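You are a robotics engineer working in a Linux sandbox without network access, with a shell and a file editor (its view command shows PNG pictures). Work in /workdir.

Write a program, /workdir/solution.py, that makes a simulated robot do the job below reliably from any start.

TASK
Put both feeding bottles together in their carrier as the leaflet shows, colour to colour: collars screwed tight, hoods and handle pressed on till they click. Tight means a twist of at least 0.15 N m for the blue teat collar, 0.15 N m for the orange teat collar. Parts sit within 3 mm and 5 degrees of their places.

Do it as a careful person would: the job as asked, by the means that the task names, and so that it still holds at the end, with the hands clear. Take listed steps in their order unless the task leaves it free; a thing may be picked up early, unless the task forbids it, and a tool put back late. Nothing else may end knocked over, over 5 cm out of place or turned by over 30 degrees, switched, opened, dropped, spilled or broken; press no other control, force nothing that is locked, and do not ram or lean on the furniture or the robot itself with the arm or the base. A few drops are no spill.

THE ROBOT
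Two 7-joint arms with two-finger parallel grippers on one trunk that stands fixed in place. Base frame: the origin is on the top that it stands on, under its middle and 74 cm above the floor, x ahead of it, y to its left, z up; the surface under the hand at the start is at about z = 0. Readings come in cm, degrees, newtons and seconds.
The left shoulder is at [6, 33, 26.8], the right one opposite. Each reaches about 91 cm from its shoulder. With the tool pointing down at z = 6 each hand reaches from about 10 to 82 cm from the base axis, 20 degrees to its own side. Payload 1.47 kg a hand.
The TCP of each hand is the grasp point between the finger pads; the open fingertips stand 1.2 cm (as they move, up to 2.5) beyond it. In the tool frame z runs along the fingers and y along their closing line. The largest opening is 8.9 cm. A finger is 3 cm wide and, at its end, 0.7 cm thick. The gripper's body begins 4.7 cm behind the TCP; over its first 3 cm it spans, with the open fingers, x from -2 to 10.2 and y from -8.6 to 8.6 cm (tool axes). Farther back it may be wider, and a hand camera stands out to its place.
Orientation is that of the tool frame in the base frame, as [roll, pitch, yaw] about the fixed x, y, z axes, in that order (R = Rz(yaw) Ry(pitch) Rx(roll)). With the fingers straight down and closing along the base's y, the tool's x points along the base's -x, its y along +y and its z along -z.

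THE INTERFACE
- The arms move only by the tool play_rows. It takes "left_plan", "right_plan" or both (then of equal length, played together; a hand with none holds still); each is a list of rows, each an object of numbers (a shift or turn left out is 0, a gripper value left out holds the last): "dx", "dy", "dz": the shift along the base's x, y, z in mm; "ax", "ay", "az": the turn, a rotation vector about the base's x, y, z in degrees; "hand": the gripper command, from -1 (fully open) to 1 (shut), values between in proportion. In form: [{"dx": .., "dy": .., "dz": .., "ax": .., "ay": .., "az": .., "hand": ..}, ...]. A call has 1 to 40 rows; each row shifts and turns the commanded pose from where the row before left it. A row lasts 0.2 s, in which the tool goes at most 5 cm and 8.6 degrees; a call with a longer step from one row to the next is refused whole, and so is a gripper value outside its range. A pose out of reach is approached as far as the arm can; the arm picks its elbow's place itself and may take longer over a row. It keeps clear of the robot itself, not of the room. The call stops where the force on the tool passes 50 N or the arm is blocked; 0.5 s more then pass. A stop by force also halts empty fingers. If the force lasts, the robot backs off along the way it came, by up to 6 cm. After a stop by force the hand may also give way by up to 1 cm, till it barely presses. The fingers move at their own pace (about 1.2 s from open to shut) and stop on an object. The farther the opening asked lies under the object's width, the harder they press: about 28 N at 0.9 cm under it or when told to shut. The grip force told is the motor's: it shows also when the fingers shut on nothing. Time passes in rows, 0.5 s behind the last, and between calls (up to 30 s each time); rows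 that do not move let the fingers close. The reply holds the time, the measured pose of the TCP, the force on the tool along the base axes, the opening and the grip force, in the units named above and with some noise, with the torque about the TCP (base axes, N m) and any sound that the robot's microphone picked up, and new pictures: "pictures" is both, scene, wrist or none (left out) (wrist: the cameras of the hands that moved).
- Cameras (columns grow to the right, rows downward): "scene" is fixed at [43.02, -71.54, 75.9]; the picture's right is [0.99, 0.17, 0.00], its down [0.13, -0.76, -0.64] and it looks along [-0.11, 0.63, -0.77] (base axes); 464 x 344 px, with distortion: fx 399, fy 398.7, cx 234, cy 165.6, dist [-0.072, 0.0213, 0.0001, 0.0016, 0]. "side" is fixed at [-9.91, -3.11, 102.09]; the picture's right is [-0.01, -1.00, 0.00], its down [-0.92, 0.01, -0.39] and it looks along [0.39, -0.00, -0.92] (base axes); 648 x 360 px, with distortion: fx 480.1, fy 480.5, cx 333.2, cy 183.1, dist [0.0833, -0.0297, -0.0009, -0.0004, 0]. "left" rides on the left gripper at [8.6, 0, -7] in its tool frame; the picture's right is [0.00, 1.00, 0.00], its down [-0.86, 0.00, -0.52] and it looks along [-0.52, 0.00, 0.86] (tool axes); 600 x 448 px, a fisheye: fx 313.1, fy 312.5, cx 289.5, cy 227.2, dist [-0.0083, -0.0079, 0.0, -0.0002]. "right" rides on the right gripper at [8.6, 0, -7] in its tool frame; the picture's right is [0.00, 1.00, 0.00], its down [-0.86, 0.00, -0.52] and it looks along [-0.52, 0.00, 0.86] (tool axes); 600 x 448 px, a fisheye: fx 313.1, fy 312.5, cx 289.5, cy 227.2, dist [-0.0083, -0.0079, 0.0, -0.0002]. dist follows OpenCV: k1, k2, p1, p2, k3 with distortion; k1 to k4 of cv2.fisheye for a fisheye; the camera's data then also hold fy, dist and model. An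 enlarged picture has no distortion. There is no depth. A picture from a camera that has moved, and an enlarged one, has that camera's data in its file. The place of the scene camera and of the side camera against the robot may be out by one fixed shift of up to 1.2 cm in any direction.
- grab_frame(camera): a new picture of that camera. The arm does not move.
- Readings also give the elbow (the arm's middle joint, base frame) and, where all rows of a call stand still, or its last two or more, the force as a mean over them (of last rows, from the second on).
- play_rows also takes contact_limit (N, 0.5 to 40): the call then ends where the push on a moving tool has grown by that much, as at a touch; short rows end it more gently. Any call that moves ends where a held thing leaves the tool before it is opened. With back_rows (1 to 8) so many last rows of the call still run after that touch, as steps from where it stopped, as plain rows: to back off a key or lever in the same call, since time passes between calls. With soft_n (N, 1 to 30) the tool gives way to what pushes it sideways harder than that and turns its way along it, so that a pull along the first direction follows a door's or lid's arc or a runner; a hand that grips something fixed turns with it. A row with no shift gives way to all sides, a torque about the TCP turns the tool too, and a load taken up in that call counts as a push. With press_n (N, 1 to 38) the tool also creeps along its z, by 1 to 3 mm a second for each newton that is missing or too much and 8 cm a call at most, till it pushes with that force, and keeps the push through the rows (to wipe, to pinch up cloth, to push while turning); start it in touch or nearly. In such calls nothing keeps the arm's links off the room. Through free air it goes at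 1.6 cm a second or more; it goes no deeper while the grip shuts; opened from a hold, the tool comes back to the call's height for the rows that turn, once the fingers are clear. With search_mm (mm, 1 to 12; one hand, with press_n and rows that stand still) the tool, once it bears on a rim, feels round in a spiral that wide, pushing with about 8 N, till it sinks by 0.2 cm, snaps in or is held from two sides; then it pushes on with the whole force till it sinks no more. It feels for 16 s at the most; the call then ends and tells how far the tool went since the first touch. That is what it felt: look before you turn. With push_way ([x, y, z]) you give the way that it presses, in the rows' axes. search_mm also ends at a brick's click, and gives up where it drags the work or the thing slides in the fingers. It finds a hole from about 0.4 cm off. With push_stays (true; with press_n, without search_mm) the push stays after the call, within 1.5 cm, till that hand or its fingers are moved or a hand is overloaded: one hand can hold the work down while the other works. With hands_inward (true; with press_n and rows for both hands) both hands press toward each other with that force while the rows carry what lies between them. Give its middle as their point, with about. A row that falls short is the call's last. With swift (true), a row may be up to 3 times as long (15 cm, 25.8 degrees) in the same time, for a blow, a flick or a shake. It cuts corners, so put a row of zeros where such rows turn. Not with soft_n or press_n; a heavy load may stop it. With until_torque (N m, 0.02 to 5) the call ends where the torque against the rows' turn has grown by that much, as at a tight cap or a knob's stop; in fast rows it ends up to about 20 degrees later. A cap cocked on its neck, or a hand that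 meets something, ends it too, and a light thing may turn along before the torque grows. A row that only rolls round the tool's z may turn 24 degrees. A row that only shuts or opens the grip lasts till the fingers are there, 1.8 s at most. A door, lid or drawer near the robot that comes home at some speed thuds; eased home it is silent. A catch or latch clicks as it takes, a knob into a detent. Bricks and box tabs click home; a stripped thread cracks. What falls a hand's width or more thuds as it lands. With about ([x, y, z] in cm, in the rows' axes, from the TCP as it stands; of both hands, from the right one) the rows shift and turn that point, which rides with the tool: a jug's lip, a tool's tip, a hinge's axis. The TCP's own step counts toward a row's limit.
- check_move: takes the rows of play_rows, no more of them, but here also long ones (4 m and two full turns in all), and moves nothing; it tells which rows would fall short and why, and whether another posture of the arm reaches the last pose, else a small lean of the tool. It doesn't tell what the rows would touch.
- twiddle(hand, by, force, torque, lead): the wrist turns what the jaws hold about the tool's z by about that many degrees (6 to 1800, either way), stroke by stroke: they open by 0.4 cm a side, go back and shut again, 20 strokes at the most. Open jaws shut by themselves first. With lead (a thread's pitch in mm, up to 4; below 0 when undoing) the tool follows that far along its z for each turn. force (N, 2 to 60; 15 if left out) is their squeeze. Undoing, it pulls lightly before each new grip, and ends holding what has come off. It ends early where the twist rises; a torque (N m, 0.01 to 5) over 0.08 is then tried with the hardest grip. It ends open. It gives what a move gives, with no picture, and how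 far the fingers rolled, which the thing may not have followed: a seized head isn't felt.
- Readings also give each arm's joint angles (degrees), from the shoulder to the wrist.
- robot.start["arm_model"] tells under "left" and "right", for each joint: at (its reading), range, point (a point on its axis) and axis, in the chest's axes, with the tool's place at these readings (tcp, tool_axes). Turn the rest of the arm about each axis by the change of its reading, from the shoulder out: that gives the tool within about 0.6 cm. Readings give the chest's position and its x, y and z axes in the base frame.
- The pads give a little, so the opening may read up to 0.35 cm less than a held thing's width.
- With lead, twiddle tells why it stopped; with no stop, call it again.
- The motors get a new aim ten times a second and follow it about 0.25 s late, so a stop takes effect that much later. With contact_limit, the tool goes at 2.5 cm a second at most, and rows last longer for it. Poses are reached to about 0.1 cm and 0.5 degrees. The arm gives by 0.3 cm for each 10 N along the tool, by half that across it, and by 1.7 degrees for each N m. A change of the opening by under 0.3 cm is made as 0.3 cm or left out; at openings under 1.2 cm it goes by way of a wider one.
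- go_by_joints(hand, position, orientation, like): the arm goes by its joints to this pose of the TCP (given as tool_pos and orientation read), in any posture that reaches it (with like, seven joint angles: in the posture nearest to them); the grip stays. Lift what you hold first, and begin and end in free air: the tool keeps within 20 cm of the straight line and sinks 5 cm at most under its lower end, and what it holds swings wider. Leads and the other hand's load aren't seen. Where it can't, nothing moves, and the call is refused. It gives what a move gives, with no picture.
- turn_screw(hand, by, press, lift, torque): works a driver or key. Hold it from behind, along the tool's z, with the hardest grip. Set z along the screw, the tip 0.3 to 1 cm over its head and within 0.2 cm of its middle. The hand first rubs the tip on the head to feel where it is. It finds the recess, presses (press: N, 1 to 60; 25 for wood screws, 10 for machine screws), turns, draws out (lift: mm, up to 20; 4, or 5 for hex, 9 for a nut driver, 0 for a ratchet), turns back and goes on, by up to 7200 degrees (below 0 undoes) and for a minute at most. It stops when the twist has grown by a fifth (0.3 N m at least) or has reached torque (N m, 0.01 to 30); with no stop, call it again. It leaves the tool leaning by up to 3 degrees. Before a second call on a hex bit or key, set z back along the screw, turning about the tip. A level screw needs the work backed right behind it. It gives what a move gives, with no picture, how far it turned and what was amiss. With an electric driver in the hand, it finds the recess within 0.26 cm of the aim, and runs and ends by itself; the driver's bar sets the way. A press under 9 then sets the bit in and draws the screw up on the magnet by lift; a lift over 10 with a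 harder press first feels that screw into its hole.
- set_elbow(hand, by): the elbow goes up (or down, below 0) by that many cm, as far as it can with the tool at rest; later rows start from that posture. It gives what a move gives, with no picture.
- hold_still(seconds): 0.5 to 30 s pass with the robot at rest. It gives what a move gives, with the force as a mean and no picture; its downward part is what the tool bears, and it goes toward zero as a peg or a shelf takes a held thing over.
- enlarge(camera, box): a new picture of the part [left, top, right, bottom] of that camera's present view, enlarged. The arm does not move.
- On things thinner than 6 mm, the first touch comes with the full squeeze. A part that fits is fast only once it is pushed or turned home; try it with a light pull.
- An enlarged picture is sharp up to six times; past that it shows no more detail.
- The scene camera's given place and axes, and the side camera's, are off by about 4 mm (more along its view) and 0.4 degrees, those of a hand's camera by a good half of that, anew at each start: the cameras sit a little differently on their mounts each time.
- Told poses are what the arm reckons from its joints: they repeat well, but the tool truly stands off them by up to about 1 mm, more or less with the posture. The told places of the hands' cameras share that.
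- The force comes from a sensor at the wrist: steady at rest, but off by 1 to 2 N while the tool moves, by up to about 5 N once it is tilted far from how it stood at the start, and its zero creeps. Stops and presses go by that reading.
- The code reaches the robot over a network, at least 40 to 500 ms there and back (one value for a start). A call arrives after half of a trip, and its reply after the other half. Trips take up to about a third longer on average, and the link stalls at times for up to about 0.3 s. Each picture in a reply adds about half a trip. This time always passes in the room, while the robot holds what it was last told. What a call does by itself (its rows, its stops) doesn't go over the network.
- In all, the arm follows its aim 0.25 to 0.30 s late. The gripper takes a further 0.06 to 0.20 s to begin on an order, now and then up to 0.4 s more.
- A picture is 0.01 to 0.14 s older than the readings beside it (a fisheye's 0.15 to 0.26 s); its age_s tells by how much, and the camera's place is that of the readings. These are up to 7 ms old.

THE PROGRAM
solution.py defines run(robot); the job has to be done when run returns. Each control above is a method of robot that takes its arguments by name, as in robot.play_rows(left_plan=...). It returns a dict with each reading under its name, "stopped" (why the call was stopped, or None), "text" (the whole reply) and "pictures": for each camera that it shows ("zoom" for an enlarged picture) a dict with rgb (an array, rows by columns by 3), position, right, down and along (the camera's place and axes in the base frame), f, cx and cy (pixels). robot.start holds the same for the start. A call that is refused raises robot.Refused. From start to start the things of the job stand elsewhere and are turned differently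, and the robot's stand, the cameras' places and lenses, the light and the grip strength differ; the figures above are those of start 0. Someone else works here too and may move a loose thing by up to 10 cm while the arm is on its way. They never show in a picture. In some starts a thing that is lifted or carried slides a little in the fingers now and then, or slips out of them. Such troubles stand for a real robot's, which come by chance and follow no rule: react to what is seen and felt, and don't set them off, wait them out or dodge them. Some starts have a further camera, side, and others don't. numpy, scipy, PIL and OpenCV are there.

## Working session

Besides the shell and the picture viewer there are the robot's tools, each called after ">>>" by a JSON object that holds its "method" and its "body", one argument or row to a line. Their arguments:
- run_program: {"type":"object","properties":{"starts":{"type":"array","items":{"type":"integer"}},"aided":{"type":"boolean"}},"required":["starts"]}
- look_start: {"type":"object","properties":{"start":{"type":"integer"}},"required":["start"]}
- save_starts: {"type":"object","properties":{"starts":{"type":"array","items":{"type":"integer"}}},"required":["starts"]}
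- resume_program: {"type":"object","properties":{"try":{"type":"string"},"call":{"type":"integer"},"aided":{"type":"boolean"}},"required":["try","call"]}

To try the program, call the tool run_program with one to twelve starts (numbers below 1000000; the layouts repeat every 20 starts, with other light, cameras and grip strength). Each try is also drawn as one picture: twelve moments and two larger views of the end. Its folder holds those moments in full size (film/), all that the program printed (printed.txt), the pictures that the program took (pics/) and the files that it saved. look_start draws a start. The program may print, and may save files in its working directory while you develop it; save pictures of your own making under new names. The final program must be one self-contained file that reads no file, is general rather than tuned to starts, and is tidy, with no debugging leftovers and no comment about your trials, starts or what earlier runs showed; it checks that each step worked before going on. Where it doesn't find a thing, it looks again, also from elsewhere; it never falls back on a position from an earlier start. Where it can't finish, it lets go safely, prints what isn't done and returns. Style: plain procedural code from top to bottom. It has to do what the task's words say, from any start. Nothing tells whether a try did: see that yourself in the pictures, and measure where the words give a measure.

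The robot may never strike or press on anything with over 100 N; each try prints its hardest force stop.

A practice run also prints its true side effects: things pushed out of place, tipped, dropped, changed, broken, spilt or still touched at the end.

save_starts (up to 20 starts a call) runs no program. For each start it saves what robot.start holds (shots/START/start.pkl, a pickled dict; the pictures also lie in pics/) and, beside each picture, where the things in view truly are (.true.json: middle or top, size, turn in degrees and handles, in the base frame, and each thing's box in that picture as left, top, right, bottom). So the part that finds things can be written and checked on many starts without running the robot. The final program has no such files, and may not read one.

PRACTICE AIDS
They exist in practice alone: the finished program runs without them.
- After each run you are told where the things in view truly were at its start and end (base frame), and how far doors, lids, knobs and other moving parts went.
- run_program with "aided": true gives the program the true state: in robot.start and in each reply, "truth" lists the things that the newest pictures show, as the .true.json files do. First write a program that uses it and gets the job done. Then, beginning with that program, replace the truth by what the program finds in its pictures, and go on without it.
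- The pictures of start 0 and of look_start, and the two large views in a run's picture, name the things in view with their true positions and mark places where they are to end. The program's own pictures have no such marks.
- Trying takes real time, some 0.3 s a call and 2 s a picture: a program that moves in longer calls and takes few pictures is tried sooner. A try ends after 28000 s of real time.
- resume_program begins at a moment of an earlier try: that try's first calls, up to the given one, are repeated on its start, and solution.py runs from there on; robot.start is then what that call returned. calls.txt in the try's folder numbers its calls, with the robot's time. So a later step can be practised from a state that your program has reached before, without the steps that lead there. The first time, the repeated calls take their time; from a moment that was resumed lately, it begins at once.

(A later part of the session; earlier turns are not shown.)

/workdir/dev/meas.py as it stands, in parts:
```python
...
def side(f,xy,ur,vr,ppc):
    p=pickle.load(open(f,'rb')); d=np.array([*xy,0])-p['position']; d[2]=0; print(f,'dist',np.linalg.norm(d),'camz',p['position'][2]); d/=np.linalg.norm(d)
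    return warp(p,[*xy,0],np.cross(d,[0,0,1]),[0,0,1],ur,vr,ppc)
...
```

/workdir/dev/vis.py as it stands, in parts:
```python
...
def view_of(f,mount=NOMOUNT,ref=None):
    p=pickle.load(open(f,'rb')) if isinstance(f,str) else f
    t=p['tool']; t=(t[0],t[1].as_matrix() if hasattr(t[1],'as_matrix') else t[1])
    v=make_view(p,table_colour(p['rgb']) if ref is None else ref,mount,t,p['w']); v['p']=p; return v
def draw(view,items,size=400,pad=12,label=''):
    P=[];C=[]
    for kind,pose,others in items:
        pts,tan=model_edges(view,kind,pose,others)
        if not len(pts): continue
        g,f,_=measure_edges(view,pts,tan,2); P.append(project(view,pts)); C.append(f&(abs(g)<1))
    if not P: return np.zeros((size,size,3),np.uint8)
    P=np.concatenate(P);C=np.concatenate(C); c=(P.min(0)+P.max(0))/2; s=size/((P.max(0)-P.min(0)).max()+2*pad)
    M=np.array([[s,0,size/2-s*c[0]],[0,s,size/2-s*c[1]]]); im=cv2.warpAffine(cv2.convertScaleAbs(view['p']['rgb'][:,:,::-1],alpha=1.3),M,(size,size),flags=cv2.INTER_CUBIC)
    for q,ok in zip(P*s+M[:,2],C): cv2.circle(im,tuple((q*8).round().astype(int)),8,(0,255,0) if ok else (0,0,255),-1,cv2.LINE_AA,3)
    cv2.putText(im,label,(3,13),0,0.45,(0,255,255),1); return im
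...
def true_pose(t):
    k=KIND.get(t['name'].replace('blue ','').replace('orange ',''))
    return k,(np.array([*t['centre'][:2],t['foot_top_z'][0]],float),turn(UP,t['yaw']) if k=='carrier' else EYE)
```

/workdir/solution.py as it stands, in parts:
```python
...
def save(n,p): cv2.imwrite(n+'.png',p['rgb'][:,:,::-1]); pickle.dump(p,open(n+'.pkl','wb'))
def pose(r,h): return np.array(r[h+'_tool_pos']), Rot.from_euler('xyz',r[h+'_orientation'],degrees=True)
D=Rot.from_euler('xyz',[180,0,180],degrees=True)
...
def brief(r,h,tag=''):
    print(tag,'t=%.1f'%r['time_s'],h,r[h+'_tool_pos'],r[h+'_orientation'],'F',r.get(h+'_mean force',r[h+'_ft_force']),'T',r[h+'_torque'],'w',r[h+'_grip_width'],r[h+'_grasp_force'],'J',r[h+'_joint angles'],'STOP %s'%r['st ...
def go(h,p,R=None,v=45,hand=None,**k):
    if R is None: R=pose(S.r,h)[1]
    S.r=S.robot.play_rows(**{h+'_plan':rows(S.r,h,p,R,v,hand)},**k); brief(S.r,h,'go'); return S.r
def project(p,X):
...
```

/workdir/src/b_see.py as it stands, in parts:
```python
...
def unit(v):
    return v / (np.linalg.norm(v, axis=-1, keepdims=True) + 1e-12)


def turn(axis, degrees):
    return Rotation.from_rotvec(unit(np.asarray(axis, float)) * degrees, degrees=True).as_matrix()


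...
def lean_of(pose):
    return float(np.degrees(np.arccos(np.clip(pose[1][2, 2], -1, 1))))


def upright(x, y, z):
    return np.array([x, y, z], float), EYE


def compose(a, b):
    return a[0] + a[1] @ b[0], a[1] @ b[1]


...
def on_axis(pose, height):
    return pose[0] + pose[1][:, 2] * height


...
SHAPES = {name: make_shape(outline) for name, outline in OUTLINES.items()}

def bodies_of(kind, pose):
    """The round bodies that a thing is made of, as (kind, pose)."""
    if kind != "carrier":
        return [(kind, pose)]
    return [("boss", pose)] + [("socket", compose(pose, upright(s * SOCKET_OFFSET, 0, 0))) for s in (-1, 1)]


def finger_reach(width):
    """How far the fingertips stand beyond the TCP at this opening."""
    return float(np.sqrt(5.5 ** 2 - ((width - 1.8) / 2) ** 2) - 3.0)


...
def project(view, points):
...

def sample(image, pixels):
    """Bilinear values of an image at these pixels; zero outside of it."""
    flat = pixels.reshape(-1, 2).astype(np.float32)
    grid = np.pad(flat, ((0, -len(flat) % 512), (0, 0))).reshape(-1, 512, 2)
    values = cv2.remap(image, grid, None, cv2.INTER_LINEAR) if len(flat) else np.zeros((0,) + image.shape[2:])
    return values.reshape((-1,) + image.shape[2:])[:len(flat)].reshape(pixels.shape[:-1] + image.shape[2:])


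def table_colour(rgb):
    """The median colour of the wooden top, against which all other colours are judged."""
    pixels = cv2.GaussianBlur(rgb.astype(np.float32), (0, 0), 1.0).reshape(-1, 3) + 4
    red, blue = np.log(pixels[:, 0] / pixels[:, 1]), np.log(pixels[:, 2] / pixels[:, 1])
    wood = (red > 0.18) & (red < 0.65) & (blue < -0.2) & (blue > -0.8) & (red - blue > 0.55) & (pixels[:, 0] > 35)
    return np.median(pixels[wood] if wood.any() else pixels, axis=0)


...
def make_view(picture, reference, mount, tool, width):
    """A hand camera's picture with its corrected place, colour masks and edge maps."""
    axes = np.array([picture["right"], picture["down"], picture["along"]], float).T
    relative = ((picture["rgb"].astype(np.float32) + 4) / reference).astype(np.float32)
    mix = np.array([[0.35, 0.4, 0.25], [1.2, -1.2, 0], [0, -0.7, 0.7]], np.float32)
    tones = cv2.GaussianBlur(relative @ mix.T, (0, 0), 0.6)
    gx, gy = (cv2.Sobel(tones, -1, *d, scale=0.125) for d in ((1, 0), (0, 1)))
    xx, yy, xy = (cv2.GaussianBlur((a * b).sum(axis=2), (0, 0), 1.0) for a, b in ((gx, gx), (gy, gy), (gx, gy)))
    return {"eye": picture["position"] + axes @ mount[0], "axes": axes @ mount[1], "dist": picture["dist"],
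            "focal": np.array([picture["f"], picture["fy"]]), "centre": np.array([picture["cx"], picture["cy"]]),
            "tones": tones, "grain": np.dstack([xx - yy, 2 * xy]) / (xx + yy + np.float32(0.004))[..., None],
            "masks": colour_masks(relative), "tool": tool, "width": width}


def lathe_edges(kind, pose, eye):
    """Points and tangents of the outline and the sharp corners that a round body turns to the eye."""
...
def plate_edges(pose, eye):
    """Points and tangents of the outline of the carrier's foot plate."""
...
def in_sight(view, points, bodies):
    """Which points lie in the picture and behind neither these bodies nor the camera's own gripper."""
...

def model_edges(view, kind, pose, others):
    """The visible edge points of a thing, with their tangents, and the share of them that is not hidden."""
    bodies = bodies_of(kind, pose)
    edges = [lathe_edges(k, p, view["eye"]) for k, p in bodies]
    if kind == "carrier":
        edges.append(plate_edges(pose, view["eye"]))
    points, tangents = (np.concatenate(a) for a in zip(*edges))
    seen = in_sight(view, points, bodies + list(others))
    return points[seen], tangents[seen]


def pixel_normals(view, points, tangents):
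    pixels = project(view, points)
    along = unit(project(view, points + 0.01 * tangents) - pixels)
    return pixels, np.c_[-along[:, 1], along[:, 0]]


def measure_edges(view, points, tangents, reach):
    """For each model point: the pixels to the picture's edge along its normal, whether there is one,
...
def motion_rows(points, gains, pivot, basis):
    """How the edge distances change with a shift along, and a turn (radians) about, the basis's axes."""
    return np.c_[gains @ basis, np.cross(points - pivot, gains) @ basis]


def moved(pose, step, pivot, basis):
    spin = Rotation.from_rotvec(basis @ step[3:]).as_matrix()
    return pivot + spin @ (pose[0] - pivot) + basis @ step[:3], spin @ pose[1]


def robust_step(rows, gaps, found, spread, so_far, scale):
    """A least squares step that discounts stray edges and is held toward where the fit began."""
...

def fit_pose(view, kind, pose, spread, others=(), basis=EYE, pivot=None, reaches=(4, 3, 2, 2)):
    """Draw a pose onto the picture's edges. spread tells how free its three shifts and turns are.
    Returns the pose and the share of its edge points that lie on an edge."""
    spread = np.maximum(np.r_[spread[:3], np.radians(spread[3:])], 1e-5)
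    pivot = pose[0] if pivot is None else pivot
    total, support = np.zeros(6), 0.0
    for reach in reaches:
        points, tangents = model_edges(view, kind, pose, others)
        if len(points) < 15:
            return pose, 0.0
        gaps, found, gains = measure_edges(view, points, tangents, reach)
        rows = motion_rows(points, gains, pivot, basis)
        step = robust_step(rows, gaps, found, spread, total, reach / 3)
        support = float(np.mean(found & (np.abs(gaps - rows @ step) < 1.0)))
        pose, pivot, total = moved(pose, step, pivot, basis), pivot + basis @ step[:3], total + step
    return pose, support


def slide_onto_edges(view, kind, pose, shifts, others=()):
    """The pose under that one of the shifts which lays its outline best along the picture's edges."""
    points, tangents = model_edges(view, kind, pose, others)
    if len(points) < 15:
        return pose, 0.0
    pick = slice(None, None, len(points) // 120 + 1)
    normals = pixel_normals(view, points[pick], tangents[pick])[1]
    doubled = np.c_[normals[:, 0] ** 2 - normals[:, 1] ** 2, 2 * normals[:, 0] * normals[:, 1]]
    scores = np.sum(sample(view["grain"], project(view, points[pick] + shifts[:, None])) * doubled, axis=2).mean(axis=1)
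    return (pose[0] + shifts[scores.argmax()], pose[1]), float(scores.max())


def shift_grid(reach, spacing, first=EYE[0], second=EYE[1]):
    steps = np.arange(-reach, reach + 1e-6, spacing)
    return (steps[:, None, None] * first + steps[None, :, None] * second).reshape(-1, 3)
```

```bash
cd /workdir && cat > src/a_head.py <<'E'
"""Assemble two feeding bottles in their carrier, in the order of the leaflet.

Lengths are in cm and angles in degrees. A pose is a pair (position, rotation matrix) in the base
frame; a part's pose has its origin in the middle of its foot and its z along its axis. A hand's
azimuth is the side that its camera is on, and its lean the tilt about its closing line.
"""
from types import SimpleNamespace

import cv2
import numpy as np
from scipy.spatial.transform import Rotation

UP = np.array([0.0, 0.0, 1.0])
EYE = np.eye(3)
HOME = (np.zeros(3), EYE)
SIDES = {"left": 1, "right": -1}
OTHER = {"left": "right", "right": "left"}

# Outlines (radius, height) of the round parts, going up on the outside and down on the inside.
# A third number marks a corner that shows as a line in a picture.
OUTLINES = {
    "bottle": [(0, 0), (2.25, 0), (2.57, 0.4), (2.57, 6.75), (2.6, 6.76), (2.6, 7.85), (2.53, 7.9), (2.3, 8.65),
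               (1.8, 9.15), (1.8, 10.6, 1), (1.5, 10.6, 1), (1.5, 9.2), (0, 9.2)],
    "vent": [(0, 0), (0.45, 0), (0.6, 0.3), (0.6, 5.2), (1.05, 5.2), (1.43, 5.7), (1.43, 6.2), (1.8, 6.2, 1),
             (1.8, 6.4, 1), (0.9, 6.4), (0.9, 7.5), (0.7, 7.8, 1), (0, 7.8)],
    "teat": [(0, 1.7), (1.0, 1.7), (1.0, 0, 1), (1.78, 0, 1), (1.78, 0.3, 1), (1.32, 0.3), (1.32, 1.7), (1.15, 2.25),
             (0.68, 2.75), (0.52, 3.2), (0.59, 3.7), (0.45, 4.05), (0, 4.1)],
    "collar": [(1.41, 1.9), (1.9, 1.9), (1.9, 0, 1), (2.37, 0, 1), (2.37, 1.8, 1), (1.95, 1.8), (1.95, 2.25),
               (1.78, 2.4), (1.41, 2.4, 1), (1.41, 1.9)],
    "hood": [(0, 0), (2.25, 0), (2.25, 2.9), (2.05, 4.1), (1.4, 4.62), (0, 4.7)],
    "handle": [(0, 0), (0.45, 0), (0.6, 0.3), (0.6, 1.6), (0.8, 1.6), (0.8, 15.5), (1.7, 16.3), (1.7, 17.9),
               (1.3, 18.2), (0, 18.2)],
    "socket": [(3.1, 0.5), (3.1, 3.4, 1), (2.85, 3.4), (2.65, 3.2, 1), (2.65, 0.5)],
    "boss": [(1.2, 0.5), (1.2, 3.0, 1), (0.8, 3.0), (0.6, 2.82, 1), (0.6, 0.5)],
    "sleeve": [(0, 0), (1.05, 0), (1.05, 5.5), (0, 5.5)],
    "stand": [(0, 0), (1.2, 0), (1.2, 1.8), (0, 1.8)],
}
SOCKET_OFFSET = 5.6
PLATE_RADIUS = 3.79
PLATE_TOP = 0.45
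TRAY_TOP = 0.4

# Parts that stand in a holder on their tray: the holder, and the height of their foot in it.
HOLDERS = {"vent": ("sleeve", 0.7), "handle": ("stand", 0.6)}
# The angle between a part's axis and the vertical when it lies on its side.
LYING = {"bottle": 90, "vent": 79, "teat": 109, "collar": 90, "hood": 90, "handle": 86}
# The height of a part's foot in the finished set.
SEATS = {"bottle": 0.5, "vent": 4.9, "teat": 11.3, "collar": 9.9, "hood": 11.7, "handle": 0.5}
E
python3 - <<'E'
s=open('/workdir/src/b_see.py').read()
a=s.index('def bodies_of'); b=s.index('def finger_reach')
s=s[:a]+'''def model_of(kind):
    """The bodies that a thing is made of, as (kind, pose in the thing's frame)."""
    if kind != "carrier":
        return [(kind, HOME)]
    return [("plate", HOME), ("boss", HOME)] + [("socket", upright(s * SOCKET_OFFSET, 0, 0)) for s in (-1, 1)]


def bodies_at(model, pose):
    return [(kind, compose(pose, place)) for kind, place in model]


'''+s[b:]
a=s.index('def model_edges'); b=s.index('def pixel_normals')
s=s[:a]+'''def model_edges(view, model, pose, others):
    """The edge points of a model that the camera can see, with their tangents."""
    bodies = bodies_at(model, pose)
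    edges = [lathe_edges(k, p, view["eye"]) if k in SHAPES else plate_edges(p, view["eye"]) for k, p in bodies]
    points, tangents = (np.concatenate(a) for a in zip(*edges))
    seen = in_sight(view, points, [body for body in bodies + list(others) if body[0] in SHAPES])
    return points[seen], tangents[seen]


'''+s[b:]
s=s.replace('def fit_pose(view, kind, pose','def fit_pose(view, model, pose').replace('def slide_onto_edges(view, kind, pose','def slide_onto_edges(view, model, pose').replace('model_edges(view, kind, pose, others)','model_edges(view, model, pose, others)')
s=s.replace('''def turn(axis, degrees):''','''def wrap(degrees):
    return (degrees + 180) % 360 - 180


def heading(v):
    return np.degrees(np.arctan2(v[..., 1], v[..., 0]))


def turn(axis, degrees):''')
s=s.replace('''    return {"eye": picture["position"] + axes @ mount[0], "axes": axes @ mount[1], "dist": picture["dist"],
''','''    eye, axes = compose((np.array(picture["position"], float), axes), mount)
    return {"eye": eye, "axes": axes, "dist": picture["dist"],
''')
s=s.replace('''def sample(image, pixels):''','''def rays_through(view, pixels):
    flat = (pixels - view["centre"]) / view["focal"]
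    bent = np.linalg.norm(flat, axis=-1, keepdims=True)
    angle = bent / (1 + view["dist"][0] * bent ** 2 + view["dist"][1] * bent ** 4)
    return np.concatenate([unit(flat) * np.sin(angle), np.cos(angle)], axis=-1) @ view["axes"].T


def sample(image, pixels):''')
s+='''


def fit_mount(views, carrier):
    """How a hand's camera truly sits on its mount, from several views of the carrier.
    Returns that correction, the carrier's pose and the least share of edges that agree in a view."""
    model, mount, total = model_of("carrier"), HOME, np.zeros(9)
    spread = np.r_[[0.3] * 3, [0.006] * 3, 2, 2, 0.2]
    for _ in range(3):
        rows, gaps, found = [], [], []
        for view in views:
            eye, axes = compose((view["eye"], view["axes"]), mount)
            view = dict(view, eye=eye, axes=axes)
            alone = slide_onto_edges(view, model, carrier, shift_grid(1.2, 0.08))[0]
            alone = fit_pose(view, model, alone, [0.5, 0.5, 0.5, 1, 1, 3])[0]
            points, tangents = model_edges(view, model, alone, [])
            gap, hit, gains = measure_edges(view, points, tangents, 2)
            shared = carrier[0] + (points - alone[0]) @ alone[1] @ carrier[1].T
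            rows.append(np.c_[-motion_rows(points, gains, eye, axes),
                              motion_rows(points, gains, carrier[0], EYE)[:, [0, 1, 5]]])
            gaps.append(gap + np.sum(gains * (points - shared), axis=1))
            found.append(hit)
        step = robust_step(np.vstack(rows), np.concatenate(gaps), np.concatenate(found), spread, total, 0.8)
        mount = compose(mount, (step[:3], Rotation.from_rotvec(step[3:6]).as_matrix()))
        carrier, total = moved(carrier, np.r_[step[6:8], 0, 0, 0, step[8]], carrier[0], EYE), total + step
    agree = [np.sum(f & (np.abs(g - r @ step) < 1.2)) / max(len(f), 100) for r, g, f in zip(rows, gaps, found)]
    return mount, carrier, min(agree)
'''
open('/workdir/src/b_see.py','w').write(s)
E
cat > src/c_spot.py <<'E'


# ---------------------------------------------------------------- spotting things anywhere in a picture

def discs_of(kind):
    """Discs (x, z, radius) that together fill a thing's outline."""
    if kind == "carrier":
        return np.array([(x * SOCKET_OFFSET, 0.3, PLATE_RADIUS) for x in (-1, -0.35, 0.35, 1)]
                        + [(x * SOCKET_OFFSET, 3.4, 3.1) for x in (-1, 1)])
    shape = SHAPES[kind]
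    filled = shape["solid"] * np.arange(shape["solid"].shape[1]) / 50
    bands = np.array_split(np.arange(len(filled)), 8)
    return np.array([(0, band.mean() / 50, filled[band].max()) for band in bands])


def stances_of(kind, fallen):
    """The ways a thing can rest, as (rotation, height of its origin over the floor, price of that guess)."""
    if kind == "carrier":
        return [(turn(UP, yaw), 0.0, 0.0) for yaw in range(0, 180, 12)]
    stances = [(EYE, HOLDERS[kind][1] - TRAY_TOP if kind in HOLDERS else 0.0, 0.0)]
    if fallen:
        corners = SHAPES[kind]["corners"]
        for tilt, step in [(LYING[kind], 15)] + [(180, 360)] * (kind != "handle"):
            lowest = np.min(corners @ (-np.sin(np.radians(tilt)), np.cos(np.radians(tilt))))
            stances += [(turn(UP, yaw) @ turn(EYE[1], tilt), -lowest, 0.05) for yaw in range(0, 360, step)]
    return stances


def colour_shares(view, kind, mask, origins, frame, margin=0.7):
    """For guesses of a thing's place: the share of the mask inside its outline, and that just outside."""
    discs = discs_of(kind)
    centres = origins[:, None] + np.c_[discs[:, 0], 0 * discs[:, 0], discs[:, 1]] @ frame.T
    around = np.radians(np.arange(0, 360, 30))
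    ring = np.c_[np.cos(around), np.sin(around), 0 * around]
    inside = centres[:, :, None] + 0.8 * discs[:, 2, None, None] * (ring[::2] @ frame.T)
    sight = unit(centres.mean(axis=1) - view["eye"])
    across = unit(np.cross(sight, view["axes"][:, 1]))
    outward = ring[:, :1] * across[:, None] + ring[:, 1:2] * np.cross(sight, across)[:, None]
    radial = unit(outward - (outward @ frame[:, 2])[..., None] * frame[:, 2])
    rims = centres[:, None] + discs[:, 2, None] * radial[:, :, None]
    farthest = np.sum(unit(rims - view["eye"]) * outward[:, :, None], axis=3).argmax(axis=2)
    outside = np.take_along_axis(rims, farthest[..., None, None], axis=2)[:, :, 0] + margin * outward
    weights = discs[:, 2] / discs[:, 2].sum()
    return sample(mask, project(view, inside)).mean(axis=2) @ weights, sample(mask, project(view, outside)).mean(axis=1)


def floor_under(view, kind, pose):
    """The height of what a thing rests on: a tray or the table, by the colour around it."""
    tray, wood = (colour_shares(view, kind, view["masks"][name], pose[0][None], pose[1])[1][0]
                  for name in ("tray", "wood"))
    return TRAY_TOP if tray > wood and kind != "carrier" else 0.0


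def holder_of(kind, pose):
    """The holder that a part stands in, as a list of bodies."""
    in_holder = kind in HOLDERS and lean_of(pose) < 10 and pose[0][2] < 1.2
    return [(HOLDERS[kind][0], upright(*pose[0][:2], TRAY_TOP))] if in_holder else []


def settle_on_edges(view, kind, pose, reach, others=()):
    """The pose of a resting thing, found within this reach of a guess, and how well its edges agree."""
    model = model_of(kind)
    pose = slide_onto_edges(view, model, pose, shift_grid(reach, 0.1), list(others) + holder_of(kind, pose))[0]
    free_turn = 8 * (kind == "carrier" or 20 < lean_of(pose) < 160)
    middle = on_axis(pose, 0 if kind == "carrier" else SHAPES[kind]["height"] / 2)
    return fit_pose(view, model, pose, [0.5, 0.5, 0, 0, 0, free_turn], list(others) + holder_of(kind, pose),
                    pivot=middle, reaches=(6, 4, 3, 2, 2) if free_turn else (3, 2, 2))


def likeness(view, kind, colour, pose, support):
    """How much a picture looks like this thing at this pose: about 1 at best."""
    masks = view["masks"]
    inside, outside = (s[0] for s in colour_shares(view, kind, masks[colour], pose[0][None], pose[1]))
    ground = colour_shares(view, kind, np.maximum(masks["tray"], masks["wood"]), pose[0][None], pose[1], 1.2)[1][0]
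    return 0.55 * (inside - outside) + 0.45 * support - max(0.0, 0.5 - ground)


def spot(view, kind, colour, fallen, others=()):
    """The likeliest places of a thing in a picture, as (likeness, pose), the best first."""
    mask = view["masks"][colour]
    stride = int(np.clip((1.1 if kind == "carrier" else 0.55) * view["focal"][0] / view["eye"][2], 3, 16))
    rays = rays_through(view, np.argwhere(mask[::stride, ::stride] > 0)[:, ::-1] * float(stride))
    rays = rays[rays[:, 2] < -0.35]
    discs = discs_of(kind)
    fattest = discs[discs[:, 2].argmax()] * (0, 1, 0)
    guesses = []
    for frame, height, price in stances_of(kind, fallen):
        offset = frame[:, 2] * fattest[1]
        level = height + offset[2] + TRAY_TOP * (kind != "carrier")
        origins = view["eye"] + rays * ((level - view["eye"][2]) / rays[:, 2:]) - offset
        origins = origins[(origins[:, 0] > -5) & (origins[:, 0] < 66) & (np.abs(origins[:, 1]) < 78)]
        origins = origins[sample(mask, project(view, origins + offset + frame[:, 0] * 4)) * (kind != "carrier") < 2]
        if len(origins):
            inside, outside = colour_shares(view, kind, mask, origins, frame)
            scores = inside - outside - price
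            guesses += [(scores[i], (origins[i], frame), height, price) for i in np.argsort(-scores)[:60]]
    found, tried = [], []
    for score, pose, height, price in sorted(guesses, key=lambda guess: -guess[0]):
        middle = on_axis(pose, fattest[1])
        if score < 0.25 or len(tried) > (16 if fallen else 5):
            break
        if any(np.linalg.norm(middle - m) < 2.5 and np.trace(pose[1].T @ f) > 2.7 for m, f in tried):
            continue
        tried.append((middle, pose[1]))
        ray = middle - view["eye"]
        pose = pose[0] + ray * (height + floor_under(view, kind, pose) - pose[0][2]) / ray[2], pose[1]
        pose, support = settle_on_edges(view, kind, pose, 1.0, others)
        found.append((likeness(view, kind, colour, pose, support) - price, pose))
    return sorted(found, key=lambda item: -item[0])
E
sed -i '/frame\[:, 0\] \* 4)) \* (kind/d' src/c_spot.py
python3 - <<'E'
s=open('/workdir/dev/vis.py').read()
s=s.replace("pts,tan=model_edges(view,kind,pose,others)","pts,tan=model_edges(view,model_of(kind) if isinstance(kind,str) else kind,pose,others)")
s+='''
def colour_of(t):
    n=t['name']; k=true_pose(t)[0]
    return 'blue' if n.startswith('blue') else 'orange' if n.startswith('orange') else {'vent':'green','teat':'tan'}.get(k,'white')
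'''
open('/workdir/dev/vis.py','w').write(s)
E
cat > tmp/v2.py <<'E'
import sys; sys.path.insert(0,'/workdir/dev')
from vis import *
for f in sorted(glob.glob('runs/008_start*/survey*')):
    v=view_of(f); T=[t for t in v['p']['truth'] if true_pose(t)[0]]; print(f)
    for k,c in sorted({(true_pose(t)[0],colour_of(t)) for t in T}):
        t0=time.time(); r=spot(v,k,c,False)
        P=[true_pose(t)[1][0] for t in T if (true_pose(t)[0],colour_of(t))==(k,c)]
        print('  ',k,c,'%.2fs'%(time.time()-t0),' '.join('%s%.2f'%('*' if min(np.linalg.norm(p[0]-q) for q in P)<1.5 else '',s) for s,p in r))
E
python3 tmp/v2.py | head -48
```

```text
runs/008_start12/survey_left.pkl
   bottle blue 0.04s *0.83 0.39
   bottle orange 0.07s 0.48 0.46 0.43 0.42
   carrier white 0.32s *0.99 *0.82 0.61 0.56 0.45 0.40
   collar blue 0.07s 0.77 0.36 0.35 *0.30 -0.39
   collar orange 0.06s 0.72 0.69 0.59 0.03
   handle white 0.34s 0.69 0.56 0.52 0.18 -0.02
   hood blue 0.04s *0.95 0.60 0.10
   hood orange 0.06s 0.99 *0.96 *0.54 -0.09 -0.10
   teat tan 0.10s *0.88 0.41 0.32 0.31 0.24 0.21
   vent green 0.02s *0.91
runs/008_start12/survey_right.pkl
   bottle blue 0.02s 0.60
   bottle orange 0.04s *0.80 0.42
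   carrier white 0.34s *0.96 *0.96 0.52 0.43 0.43 0.18
   collar blue 0.03s *0.88 -0.01
   collar orange 0.09s *0.90 0.68 0.20 0.14 0.05 0.01
   handle white 0.29s *0.94 0.33 0.29 -0.14 -0.16 -0.24
   hood blue 0.02s 0.76 0.00
   hood orange 0.05s *0.91 0.32 0.20 0.14 0.09 -0.03
   teat tan 0.07s *0.93 *0.88 0.30 0.27 0.26 0.13
   vent green 0.02s *0.89
runs/008_start17/survey_left.pkl
   bottle blue 0.04s *0.93 0.40
   bottle orange 0.02s 0.45
   carrier white 0.35s *0.93 0.48 0.47 0.43 0.42 0.25
   collar blue 0.05s 0.73 0.56 0.53
   collar orange 0.03s 0.59 0.22 -0.24
   handle white 0.31s 0.49 0.22 0.18 0.15 0.11
   hood blue 0.04s *0.80 0.61 0.42
   hood orange 0.02s *0.29 -0.15
   teat tan 0.06s *0.88 *0.71 0.35 0.23 0.22 0.19
   vent green 0.02s *0.93
runs/008_start17/survey_right.pkl
   bottle blue 0.02s 0.41
   bottle orange 0.04s *0.91 0.34
   carrier white 0.27s *0.97 0.48 0.47 0.43 0.43 0.35
   collar blue 0.02s *0.95
   collar orange 0.07s *0.97 0.77 0.59 0.55 0.20
   handle white 0.22s *0.90 0.48 0.41 0.38 0.36 0.22
   hood blue 0.01s 0.94
   hood orange 0.07s *0.90 0.73 0.72 0.61 0.54 -0.10
   teat tan 0.09s *0.95 *0.90 0.38 0.35 0.30 0.26
   vent green 0.02s *0.90
runs/008_start3/survey_left.pkl
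   bottle blue 0.07s *0.74 0.40 0.35 0.35
   bottle orange 0.07s 0.46 0.41 0.38 0.36
   carrier white 0.31s *0.96 *0.96 0.55 0.49 0.42 0.33
```

```bash
cd /workdir && cat > src/d_arm.py <<'E'


# ---------------------------------------------------------------- reach and clearance

def tool_frame(azimuth, lean):
    return Rotation.from_euler("xyz", [180, lean, azimuth], degrees=True).as_matrix()


def shoulder_of(job, hand):
    return np.array(job.start["arm_model"][hand]["point"][0]) + job.start["chest position"]


def arm_chain(job, hand, joints):
    """For each set of joint readings: the TCP, the tool's axes, and the joints' points and axes."""
    model = job.start["arm_model"][hand]
    frames = np.tile(EYE, (len(joints), 1, 1))
    origins = np.tile(job.start["chest position"], (len(joints), 1))
    points, axes = [], []
    for point, axis, change in zip(np.array(model["point"]), unit(np.array(model["axis"])), (joints - model["at"]).T):
        points.append(origins + frames @ point)
        axes.append(frames @ axis)
        frames = frames @ Rotation.from_rotvec(np.outer(change, axis), degrees=True).as_matrix()
        origins = points[-1] - frames @ point
    return origins + frames @ model["tcp"], frames @ np.array(model["tool_axes"]).T, np.stack(points, 1), np.stack(axes, 1)


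def solve_postures(job, hand, positions, frames):
    """For each tool pose: joint readings that reach it with the elbow up, and how awkward they are."""
    side, (low, high) = SIDES[hand], np.array(job.start["arm_model"][hand]["range"]).T
    bearing = heading(positions - 18 * frames[:, :, 2] - shoulder_of(job, hand))
    joints = np.tile([0.0, 0, 0, 130, 0, 60, 0], (len(positions), 1))
    joints[:, 0], joints[:, 6] = -side * bearing, side * wrap(heading(frames[:, :, 1]) + 90 - bearing)
    easy_low, easy_high = np.array([[-90, -55, -60, 40, -105, 22, -145], [110, 80, 60, 165, 105, 130, 145]])
    for stage in range(45):
        tcp, axes, points, pins = arm_chain(job, hand, joints)
        miss = np.c_[positions - tcp, 20 * Rotation.from_matrix(frames @ axes.transpose(0, 2, 1)).as_rotvec()]
        gains = np.concatenate([np.cross(pins, tcp[:, None] - points), 20 * pins], axis=2)
        ease = np.radians(np.clip(joints, easy_low, easy_high) - joints) * (0.5 if stage < 35 else 0)
        rest = miss - np.einsum("nj,njk->nk", ease, gains)
        step = ease + (gains @ np.linalg.solve(gains.transpose(0, 2, 1) @ gains + np.eye(6), rest[..., None]))[..., 0]
        step *= np.minimum(1, 0.3 / (np.abs(step).max(axis=1, keepdims=True) + 1e-9))
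        joints = np.clip(joints + np.degrees(step), low + 2, high - 2)
    strain = np.abs(np.clip(joints, easy_low, easy_high) - joints) / (20, 25, 25, 7, 25, 10, 12)
    return joints, np.sum(strain ** 2, axis=1) + 100 * (np.linalg.norm(miss, axis=1) > 0.15)


def gripper_balls(width):
    """Balls (x, y, z, radius) in the tool frame that fill the gripper with its camera and wrist."""
    half, reach = width / 2, finger_reach(width)
    finger = [(x, half + r, reach - back, r) for x in (-1.1, 0, 1.1) for back, r in ((0.45, 0.45), (1.6, 0.6), (3, 0.7))]
    link = [(0, half + 1.3, reach - 4.6, 1.5), (0, half + 2.9, reach - 6.3, 1.3), (0, 5.4 + half / 2, reach - 7.7, 1.3)]
    body = [(0, 3.2, -7, 2.6), (0, 1.8, -9.5, 3.8), (0, 1.8, -13, 3.8)]
    middle = [(0, 0, -7, 2.6), (0, 0, -17, 4.2), (0, 0, -21, 4.6), (0, 0, -25, 5.2), (8.7, 0, -7.2, 1.7),
              (10, 0, -8.5, 1.7), (7, 0, -9.8, 1.3), (5, 0, -11, 1.3)]
    one_side = np.array(finger + link + body)
    return np.vstack([one_side, one_side * (1, -1, 1, 1), middle])


def part_balls(kind, pose):
    discs = discs_of(kind)
    return np.c_[pose[0] + np.c_[discs[:, 0], 0 * discs[:, 0], discs[:, 1]] @ pose[1].T, discs[:, 2]]


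def balls_at(balls, positions, frames):
    centres = positions[:, None] + np.einsum("nij,bj->nbi", frames, balls[:, :3])
    return np.concatenate([centres, np.broadcast_to(balls[:, 3:], centres.shape[:2] + (1,))], axis=2)


def posts_under(balls):
    """Posts (x, y, top, radius) that stand on the table and hold these balls."""
    return np.c_[balls[:, :2], balls[:, 2] + balls[:, 3], balls[:, 3]]


def posts_of(kind, pose):
    if kind == "carrier":
        return part_balls(kind, pose)
    if lean_of(pose) < 10:
        return np.array([[*pose[0][:2], pose[0][2] + SHAPES[kind]["height"], SHAPES[kind]["radius"]]])
    return posts_under(part_balls(kind, pose))


def obstacles(job, without=()):
    """Everything on the table as posts, save these things and what is held."""
    things = [t for t in job.things.values() if t.pose is not None and t.grip is None and t.name not in without]
    return np.vstack([job.fixtures] + [posts_of(t.kind, t.pose) for t in things])


def clearance(balls, posts):
    """For each set of balls, the least gap to the posts."""
    beside = np.linalg.norm(balls[:, :, None, :2] - posts[:, :2], axis=3) - posts[:, 3]
    above = balls[:, :, None, 2] - posts[:, 2]
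    gaps = np.hypot(np.maximum(beside, 0), np.maximum(above, 0)) + np.minimum(np.maximum(beside, above), 0)
    return (gaps - balls[:, :, None, 3]).min(axis=(1, 2))


def pose_costs(job, hand, tools, width, posts):
    """How bad each of these tool poses is for the arm's joints and for its room, and the joint readings."""
    positions, frames = (np.array(a) for a in zip(*tools))
    joints, strain = solve_postures(job, hand, positions, frames)
    balls = balls_at(gripper_balls(width), positions, frames)
    over_table = np.where(balls[..., 3] > 1, balls[..., 2] - balls[..., 3] - 0.7, 9).min(axis=1)
    room = np.minimum(clearance(balls, posts), over_table)
    return strain + 0.8 * np.maximum(2.5 - room, 0) ** 2 + 30 * (room < 0.3), joints


# ---------------------------------------------------------------- moving

def tool_pose(job, hand):
    return (np.array(job.reply[hand + "_tool_pos"]),
            Rotation.from_euler("xyz", job.reply[hand + "_orientation"], degrees=True).as_matrix())


def opening(job, hand):
    return job.reply[hand + "_grip_width"]


def held_by(job, hand):
    return next((t for t in job.things.values() if t.grip is not None and t.hand == hand), None)


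def play(job, hand, rows, **options):
    """Play rows in as many calls as they need. Returns why they stopped early, or None."""
    for first in range(0, len(rows), 40):
        job.reply = job.robot.play_rows(**{hand + "_plan": rows[first:first + 40]}, **options)
        job.clicks += "click" in job.reply["text"]
        if job.reply["stopped"]:
            return job.reply["stopped"]
    return None


def rows_along(poses):
    rows = []
    for before, after in zip(poses, poses[1:]):
        spin = Rotation.from_matrix(after[1] @ before[1].T).as_rotvec(degrees=True)
        rows.append(dict(zip(("dx", "dy", "dz", "ax", "ay", "az"), np.r_[10 * (after[0] - before[0]), spin].tolist())))
    return rows


def straight_path(start, goal, pace):
    spin = Rotation.from_matrix(goal[1] @ start[1].T).as_rotvec(degrees=True)
    count = int(max(np.linalg.norm(goal[0] - start[0]) / pace, np.linalg.norm(spin) / 8)) + 1
    return [(start[0] + (goal[0] - start[0]) * s, Rotation.from_rotvec(spin * s, degrees=True).as_matrix() @ start[1])
            for s in np.linspace(0, 1, count + 1)]


def move(job, hand, goal, pace=3.5, **options):
    """Go straight to a pose, by pace cm a row. Returns why the hand stopped early, or None."""
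    return play(job, hand, rows_along(straight_path(tool_pose(job, hand), goal, pace)) + [{}], **options)


def shifted(pose, shift):
    return pose[0] + shift, pose[1]


def arrived(job, hand, goal):
    now = tool_pose(job, hand)
    return np.linalg.norm(now[0] - goal[0]) < 0.5 and np.trace(now[1].T @ goal[1]) > 2.997


def grip_row(width):
    return {"hand": float(np.clip(1 - 2 * width / FULL_OPENING, -1, 1))}


def set_opening(job, hand, width):
    play(job, hand, [grip_row(width), {}])


def swing_path(job, hand, start, goal):
    """A path round the arm's shoulder on which the wrist never turns through its stop."""
    shoulder, ends = shoulder_of(job, hand), []
    for pose, near in ((start, SIDES[hand] * job.reply[hand + "_joint angles"][6]), (goal, 0)):
        offset, (twist, lean, azimuth) = pose[0] - shoulder, Rotation.from_matrix(pose[1]).as_euler("xyz", degrees=True)
        roll = near + wrap(azimuth - heading(offset) - near)
        ends.append(np.array([np.hypot(*offset[:2]), heading(offset), pose[0][2], twist % 360, lean, roll]))
    change = ends[1] - ends[0]
    length = np.linalg.norm([change[0], np.radians(change[1]) * max(ends[0][0], ends[1][0]), change[2]])
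    count = int(max(length / 4.5, np.linalg.norm([change[3], change[4], change[1] + change[5]]) / 8.2)) + 1
    return [(np.r_[shoulder[:2] + radius * turn(UP, bearing)[:2, 0], z],
             Rotation.from_euler("xyz", [twist, lean, bearing + roll], degrees=True).as_matrix())
            for radius, bearing, z, twist, lean, roll in np.linspace(ends[0], ends[1], count + 1)]


def safe_height(job, hand, path):
    """The height of the TCP at which the hand and its load pass well over all that stands near a path."""
    load = held_by(job, hand)
    balls = np.vstack([gripper_balls(opening(job, hand))] + ([part_balls(load.kind, load.grip)] if load else []))
    balls = balls_at(balls, np.array([p[0] * (1, 1, 0) for p in path]), np.array([p[1] for p in path])).reshape(-1, 4)
    posts = obstacles(job)
    posts = posts[posts[:, 2] < 30]
    beside = np.linalg.norm(balls[:, None, :2] - posts[:, :2], axis=2) - posts[:, 3] - balls[:, 3:]
    return np.max(np.where(beside < 5, posts[:, 2], 1) + 2.5 + balls[:, 3:] - balls[:, 2:3])


def travel(job, hand, goal, width=None):
    """Go up, across and down to a pose. Returns whether the hand got there."""
    park(job, OTHER[hand])
    job.parked.discard(hand)
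    return cross_over(job, hand, goal, width)


def cross_over(job, hand, goal, width=None):
    start = tool_pose(job, hand)
    height = safe_height(job, hand, swing_path(job, hand, start, goal))
    over_start, over_goal = (shifted(pose, UP * max(0, height - pose[0][2])) for pose in (start, goal))
    across = rows_along(swing_path(job, hand, over_start, over_goal))
    if width is not None:
        across[0].update(grip_row(width))
    rows = rows_along(straight_path(start, over_start, 3.5)) + across + rows_along(straight_path(over_goal, goal, 3.5))
    if play(job, hand, rows + [{}]):
        return False
    return arrived(job, hand, goal)


def park(job, hand):
    """Take a hand out of the other one's way."""
    if hand not in job.parked:
        cross_over(job, hand, (np.array([33, 46 * SIDES[hand], 32.0]), tool_frame(15 * SIDES[hand], 0)))
        job.parked.add(hand)


def look(job, hand):
    """A view from a hand's camera, taken at rest."""
    play(job, hand, [{}], pictures="wrist")
    picture = job.reply["pictures"][hand]
    if hand not in job.table_colours:
        job.table_colours[hand] = table_colour(picture["rgb"])
    return make_view(picture, job.table_colours[hand], job.mounts[hand], tool_pose(job, hand), opening(job, hand))
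E
sed -i 's/^OTHER = .*/&\nFULL_OPENING = 8.88/' src/a_head.py
cat > dev/probe.py <<'E'


# ======== dev probe (not part of the final program)
import pickle as _pk, sys as _sys, time as _tm
np.set_printoptions(precision=2, suppress=True, linewidth=220)
_LOG = []
_REC = []
def _log(*a):
    _LOG.append(' '.join(str(x) for x in a))
class _Spy:
    def __init__(self, robot):
        self._r = robot; self.start = robot.start; self.Refused = robot.Refused; self.n = 0; self.truth = robot.start.get('truth')
        _REC.append(('start', {}, robot.start))
    def __getattr__(self, name):
        def call(**k):
            self.n += 1
            try:
                r = getattr(self._r, name)(**k)
            except self._r.Refused as e:
                _REC.append((name, k, str(e))); _log('  #%d %s REFUSED %s' % (self.n, name, e)); raise
            _REC.append((name, k, r))
            if r.get('truth') and r.get('pictures'): self.truth = r['truth']
            h = k.get('hand') or ('left' if 'left_plan' in k else 'right')
            if h + '_tool_pos' in r:
                ex = {q: v for q, v in r.items() if not q.startswith(('left_', 'right_', 'chest', 'pictures', 'text', 'time_s', 'stopped', 'truth', 'left joints', 'right joints'))}
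                opt = {q: v for q, v in k.items() if not q.endswith('_plan') and q not in ('hand', 'position', 'orientation', 'like')}
                _log('  #%d t%.0f %s%s n%d %s p%s o%s F%s Tz%.2f w%.2f/%.0f J%s %s %s' % (self.n, r['time_s'], h[0], '' if name == 'play_rows' else ' ' + name, len(k.get(h + '_plan', [])), opt or '', r[h + '_tool_pos'], r[h + '_orientation'][1:], np.round(r.get(h + '_mean force', r[h + '_ft_force']), 1).tolist(), r[h + '_torque'][2], r[h + '_grip_width'], r[h + '_grasp_force'], [int(x) for x in r[h + '_joint angles']], 'STOP ' + r['stopped'][:110] if r['stopped'] else '', ex or ''))
            return r
        return call
def _fmt(x):
    if isinstance(x, tuple) and len(x) == 2 and isinstance(x[1], np.ndarray) and x[1].shape == (3, 3):
        return '<%s l%.1f h%.0f>' % (x[0], lean_of(x), heading(x[1][:, 2] if 1 < lean_of(x) < 179 else x[1][:, 0]))
    if isinstance(x, SimpleNamespace): return getattr(x, 'name', '')
    if isinstance(x, dict): return ''
    if isinstance(x, (tuple, list)): return '(' + ','.join(_fmt(y) for y in x[:4]) + ')'
    if isinstance(x, (float, np.floating)): return '%.2f' % x
    if isinstance(x, np.ndarray): return str(x) if x.size < 9 else 'arr'
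    return str(x)
def _trace(name, enter=False):
    f = globals().get(name)
    if f is None: return
    def g(*a, **k):
        s = '%s(%s)' % (name, ' '.join(filter(None, (_fmt(x) for x in a))))
        if enter: _log('>>', s)
        try:
            r = f(*a, **k)
        except Exception as e:
            _log('!!', s, repr(e)); raise
        if not enter or r is not None: _log('<<' if enter else ' =', s[:150], '->', _fmt(r))
        return r
    globals()[name] = g
for _n in 'survey calibrate fetch put_in fit_part screw_down tighten press_home relocate inspect'.split(): _trace(_n, True)
for _n in 'fit_mount locate_part locate_carrier locate_stack measure_grip measure_seat choose_grasp choose_placing choose_hold'.split(): _trace(_n)
_run = run
def run(robot):
    t0 = _tm.time()
    try:
        _run(_Spy(robot))
    finally:
        _log('real %.0f cpu %.0f' % (_tm.time() - t0, _tm.process_time()))
        if not getattr(robot, 'offline', False):
            open('log.txt', 'w').write('\n'.join(_LOG) + '\n'); _pk.dump(_REC, open('rec.pkl', 'wb'))
E
cat > dev/t8.py <<'E'
def run(robot):
    job=SimpleNamespace(robot=robot,start=robot.start,reply=robot.start,things={},fixtures=np.array([[60,0,27,1.0]]),parked={'left','right'},table_colours={},mounts={'left':HOME,'right':HOME},clicks=0)
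    for h,s in SIDES.items():
        p=tool_pose(job,h); move(job,h,shifted(p,UP*max(0,33-p[0][2])))
    for h,s in SIDES.items():
        cross_over(job,h,(np.array([31,28.*s,35]),tool_frame(0,-10)),9)
    for h in SIDES: look(job,h)
    for h,s in SIDES.items():
        cross_over(job,h,(np.array([33,40.*s,30]),tool_frame(60*s,-10)),9); look(job,h)
E
cat src/*.py dev/t8.py dev/probe.py > solution.py; python3 -c "import ast;ast.parse(open('solution.py').read())"
```

```text
(no output)
```

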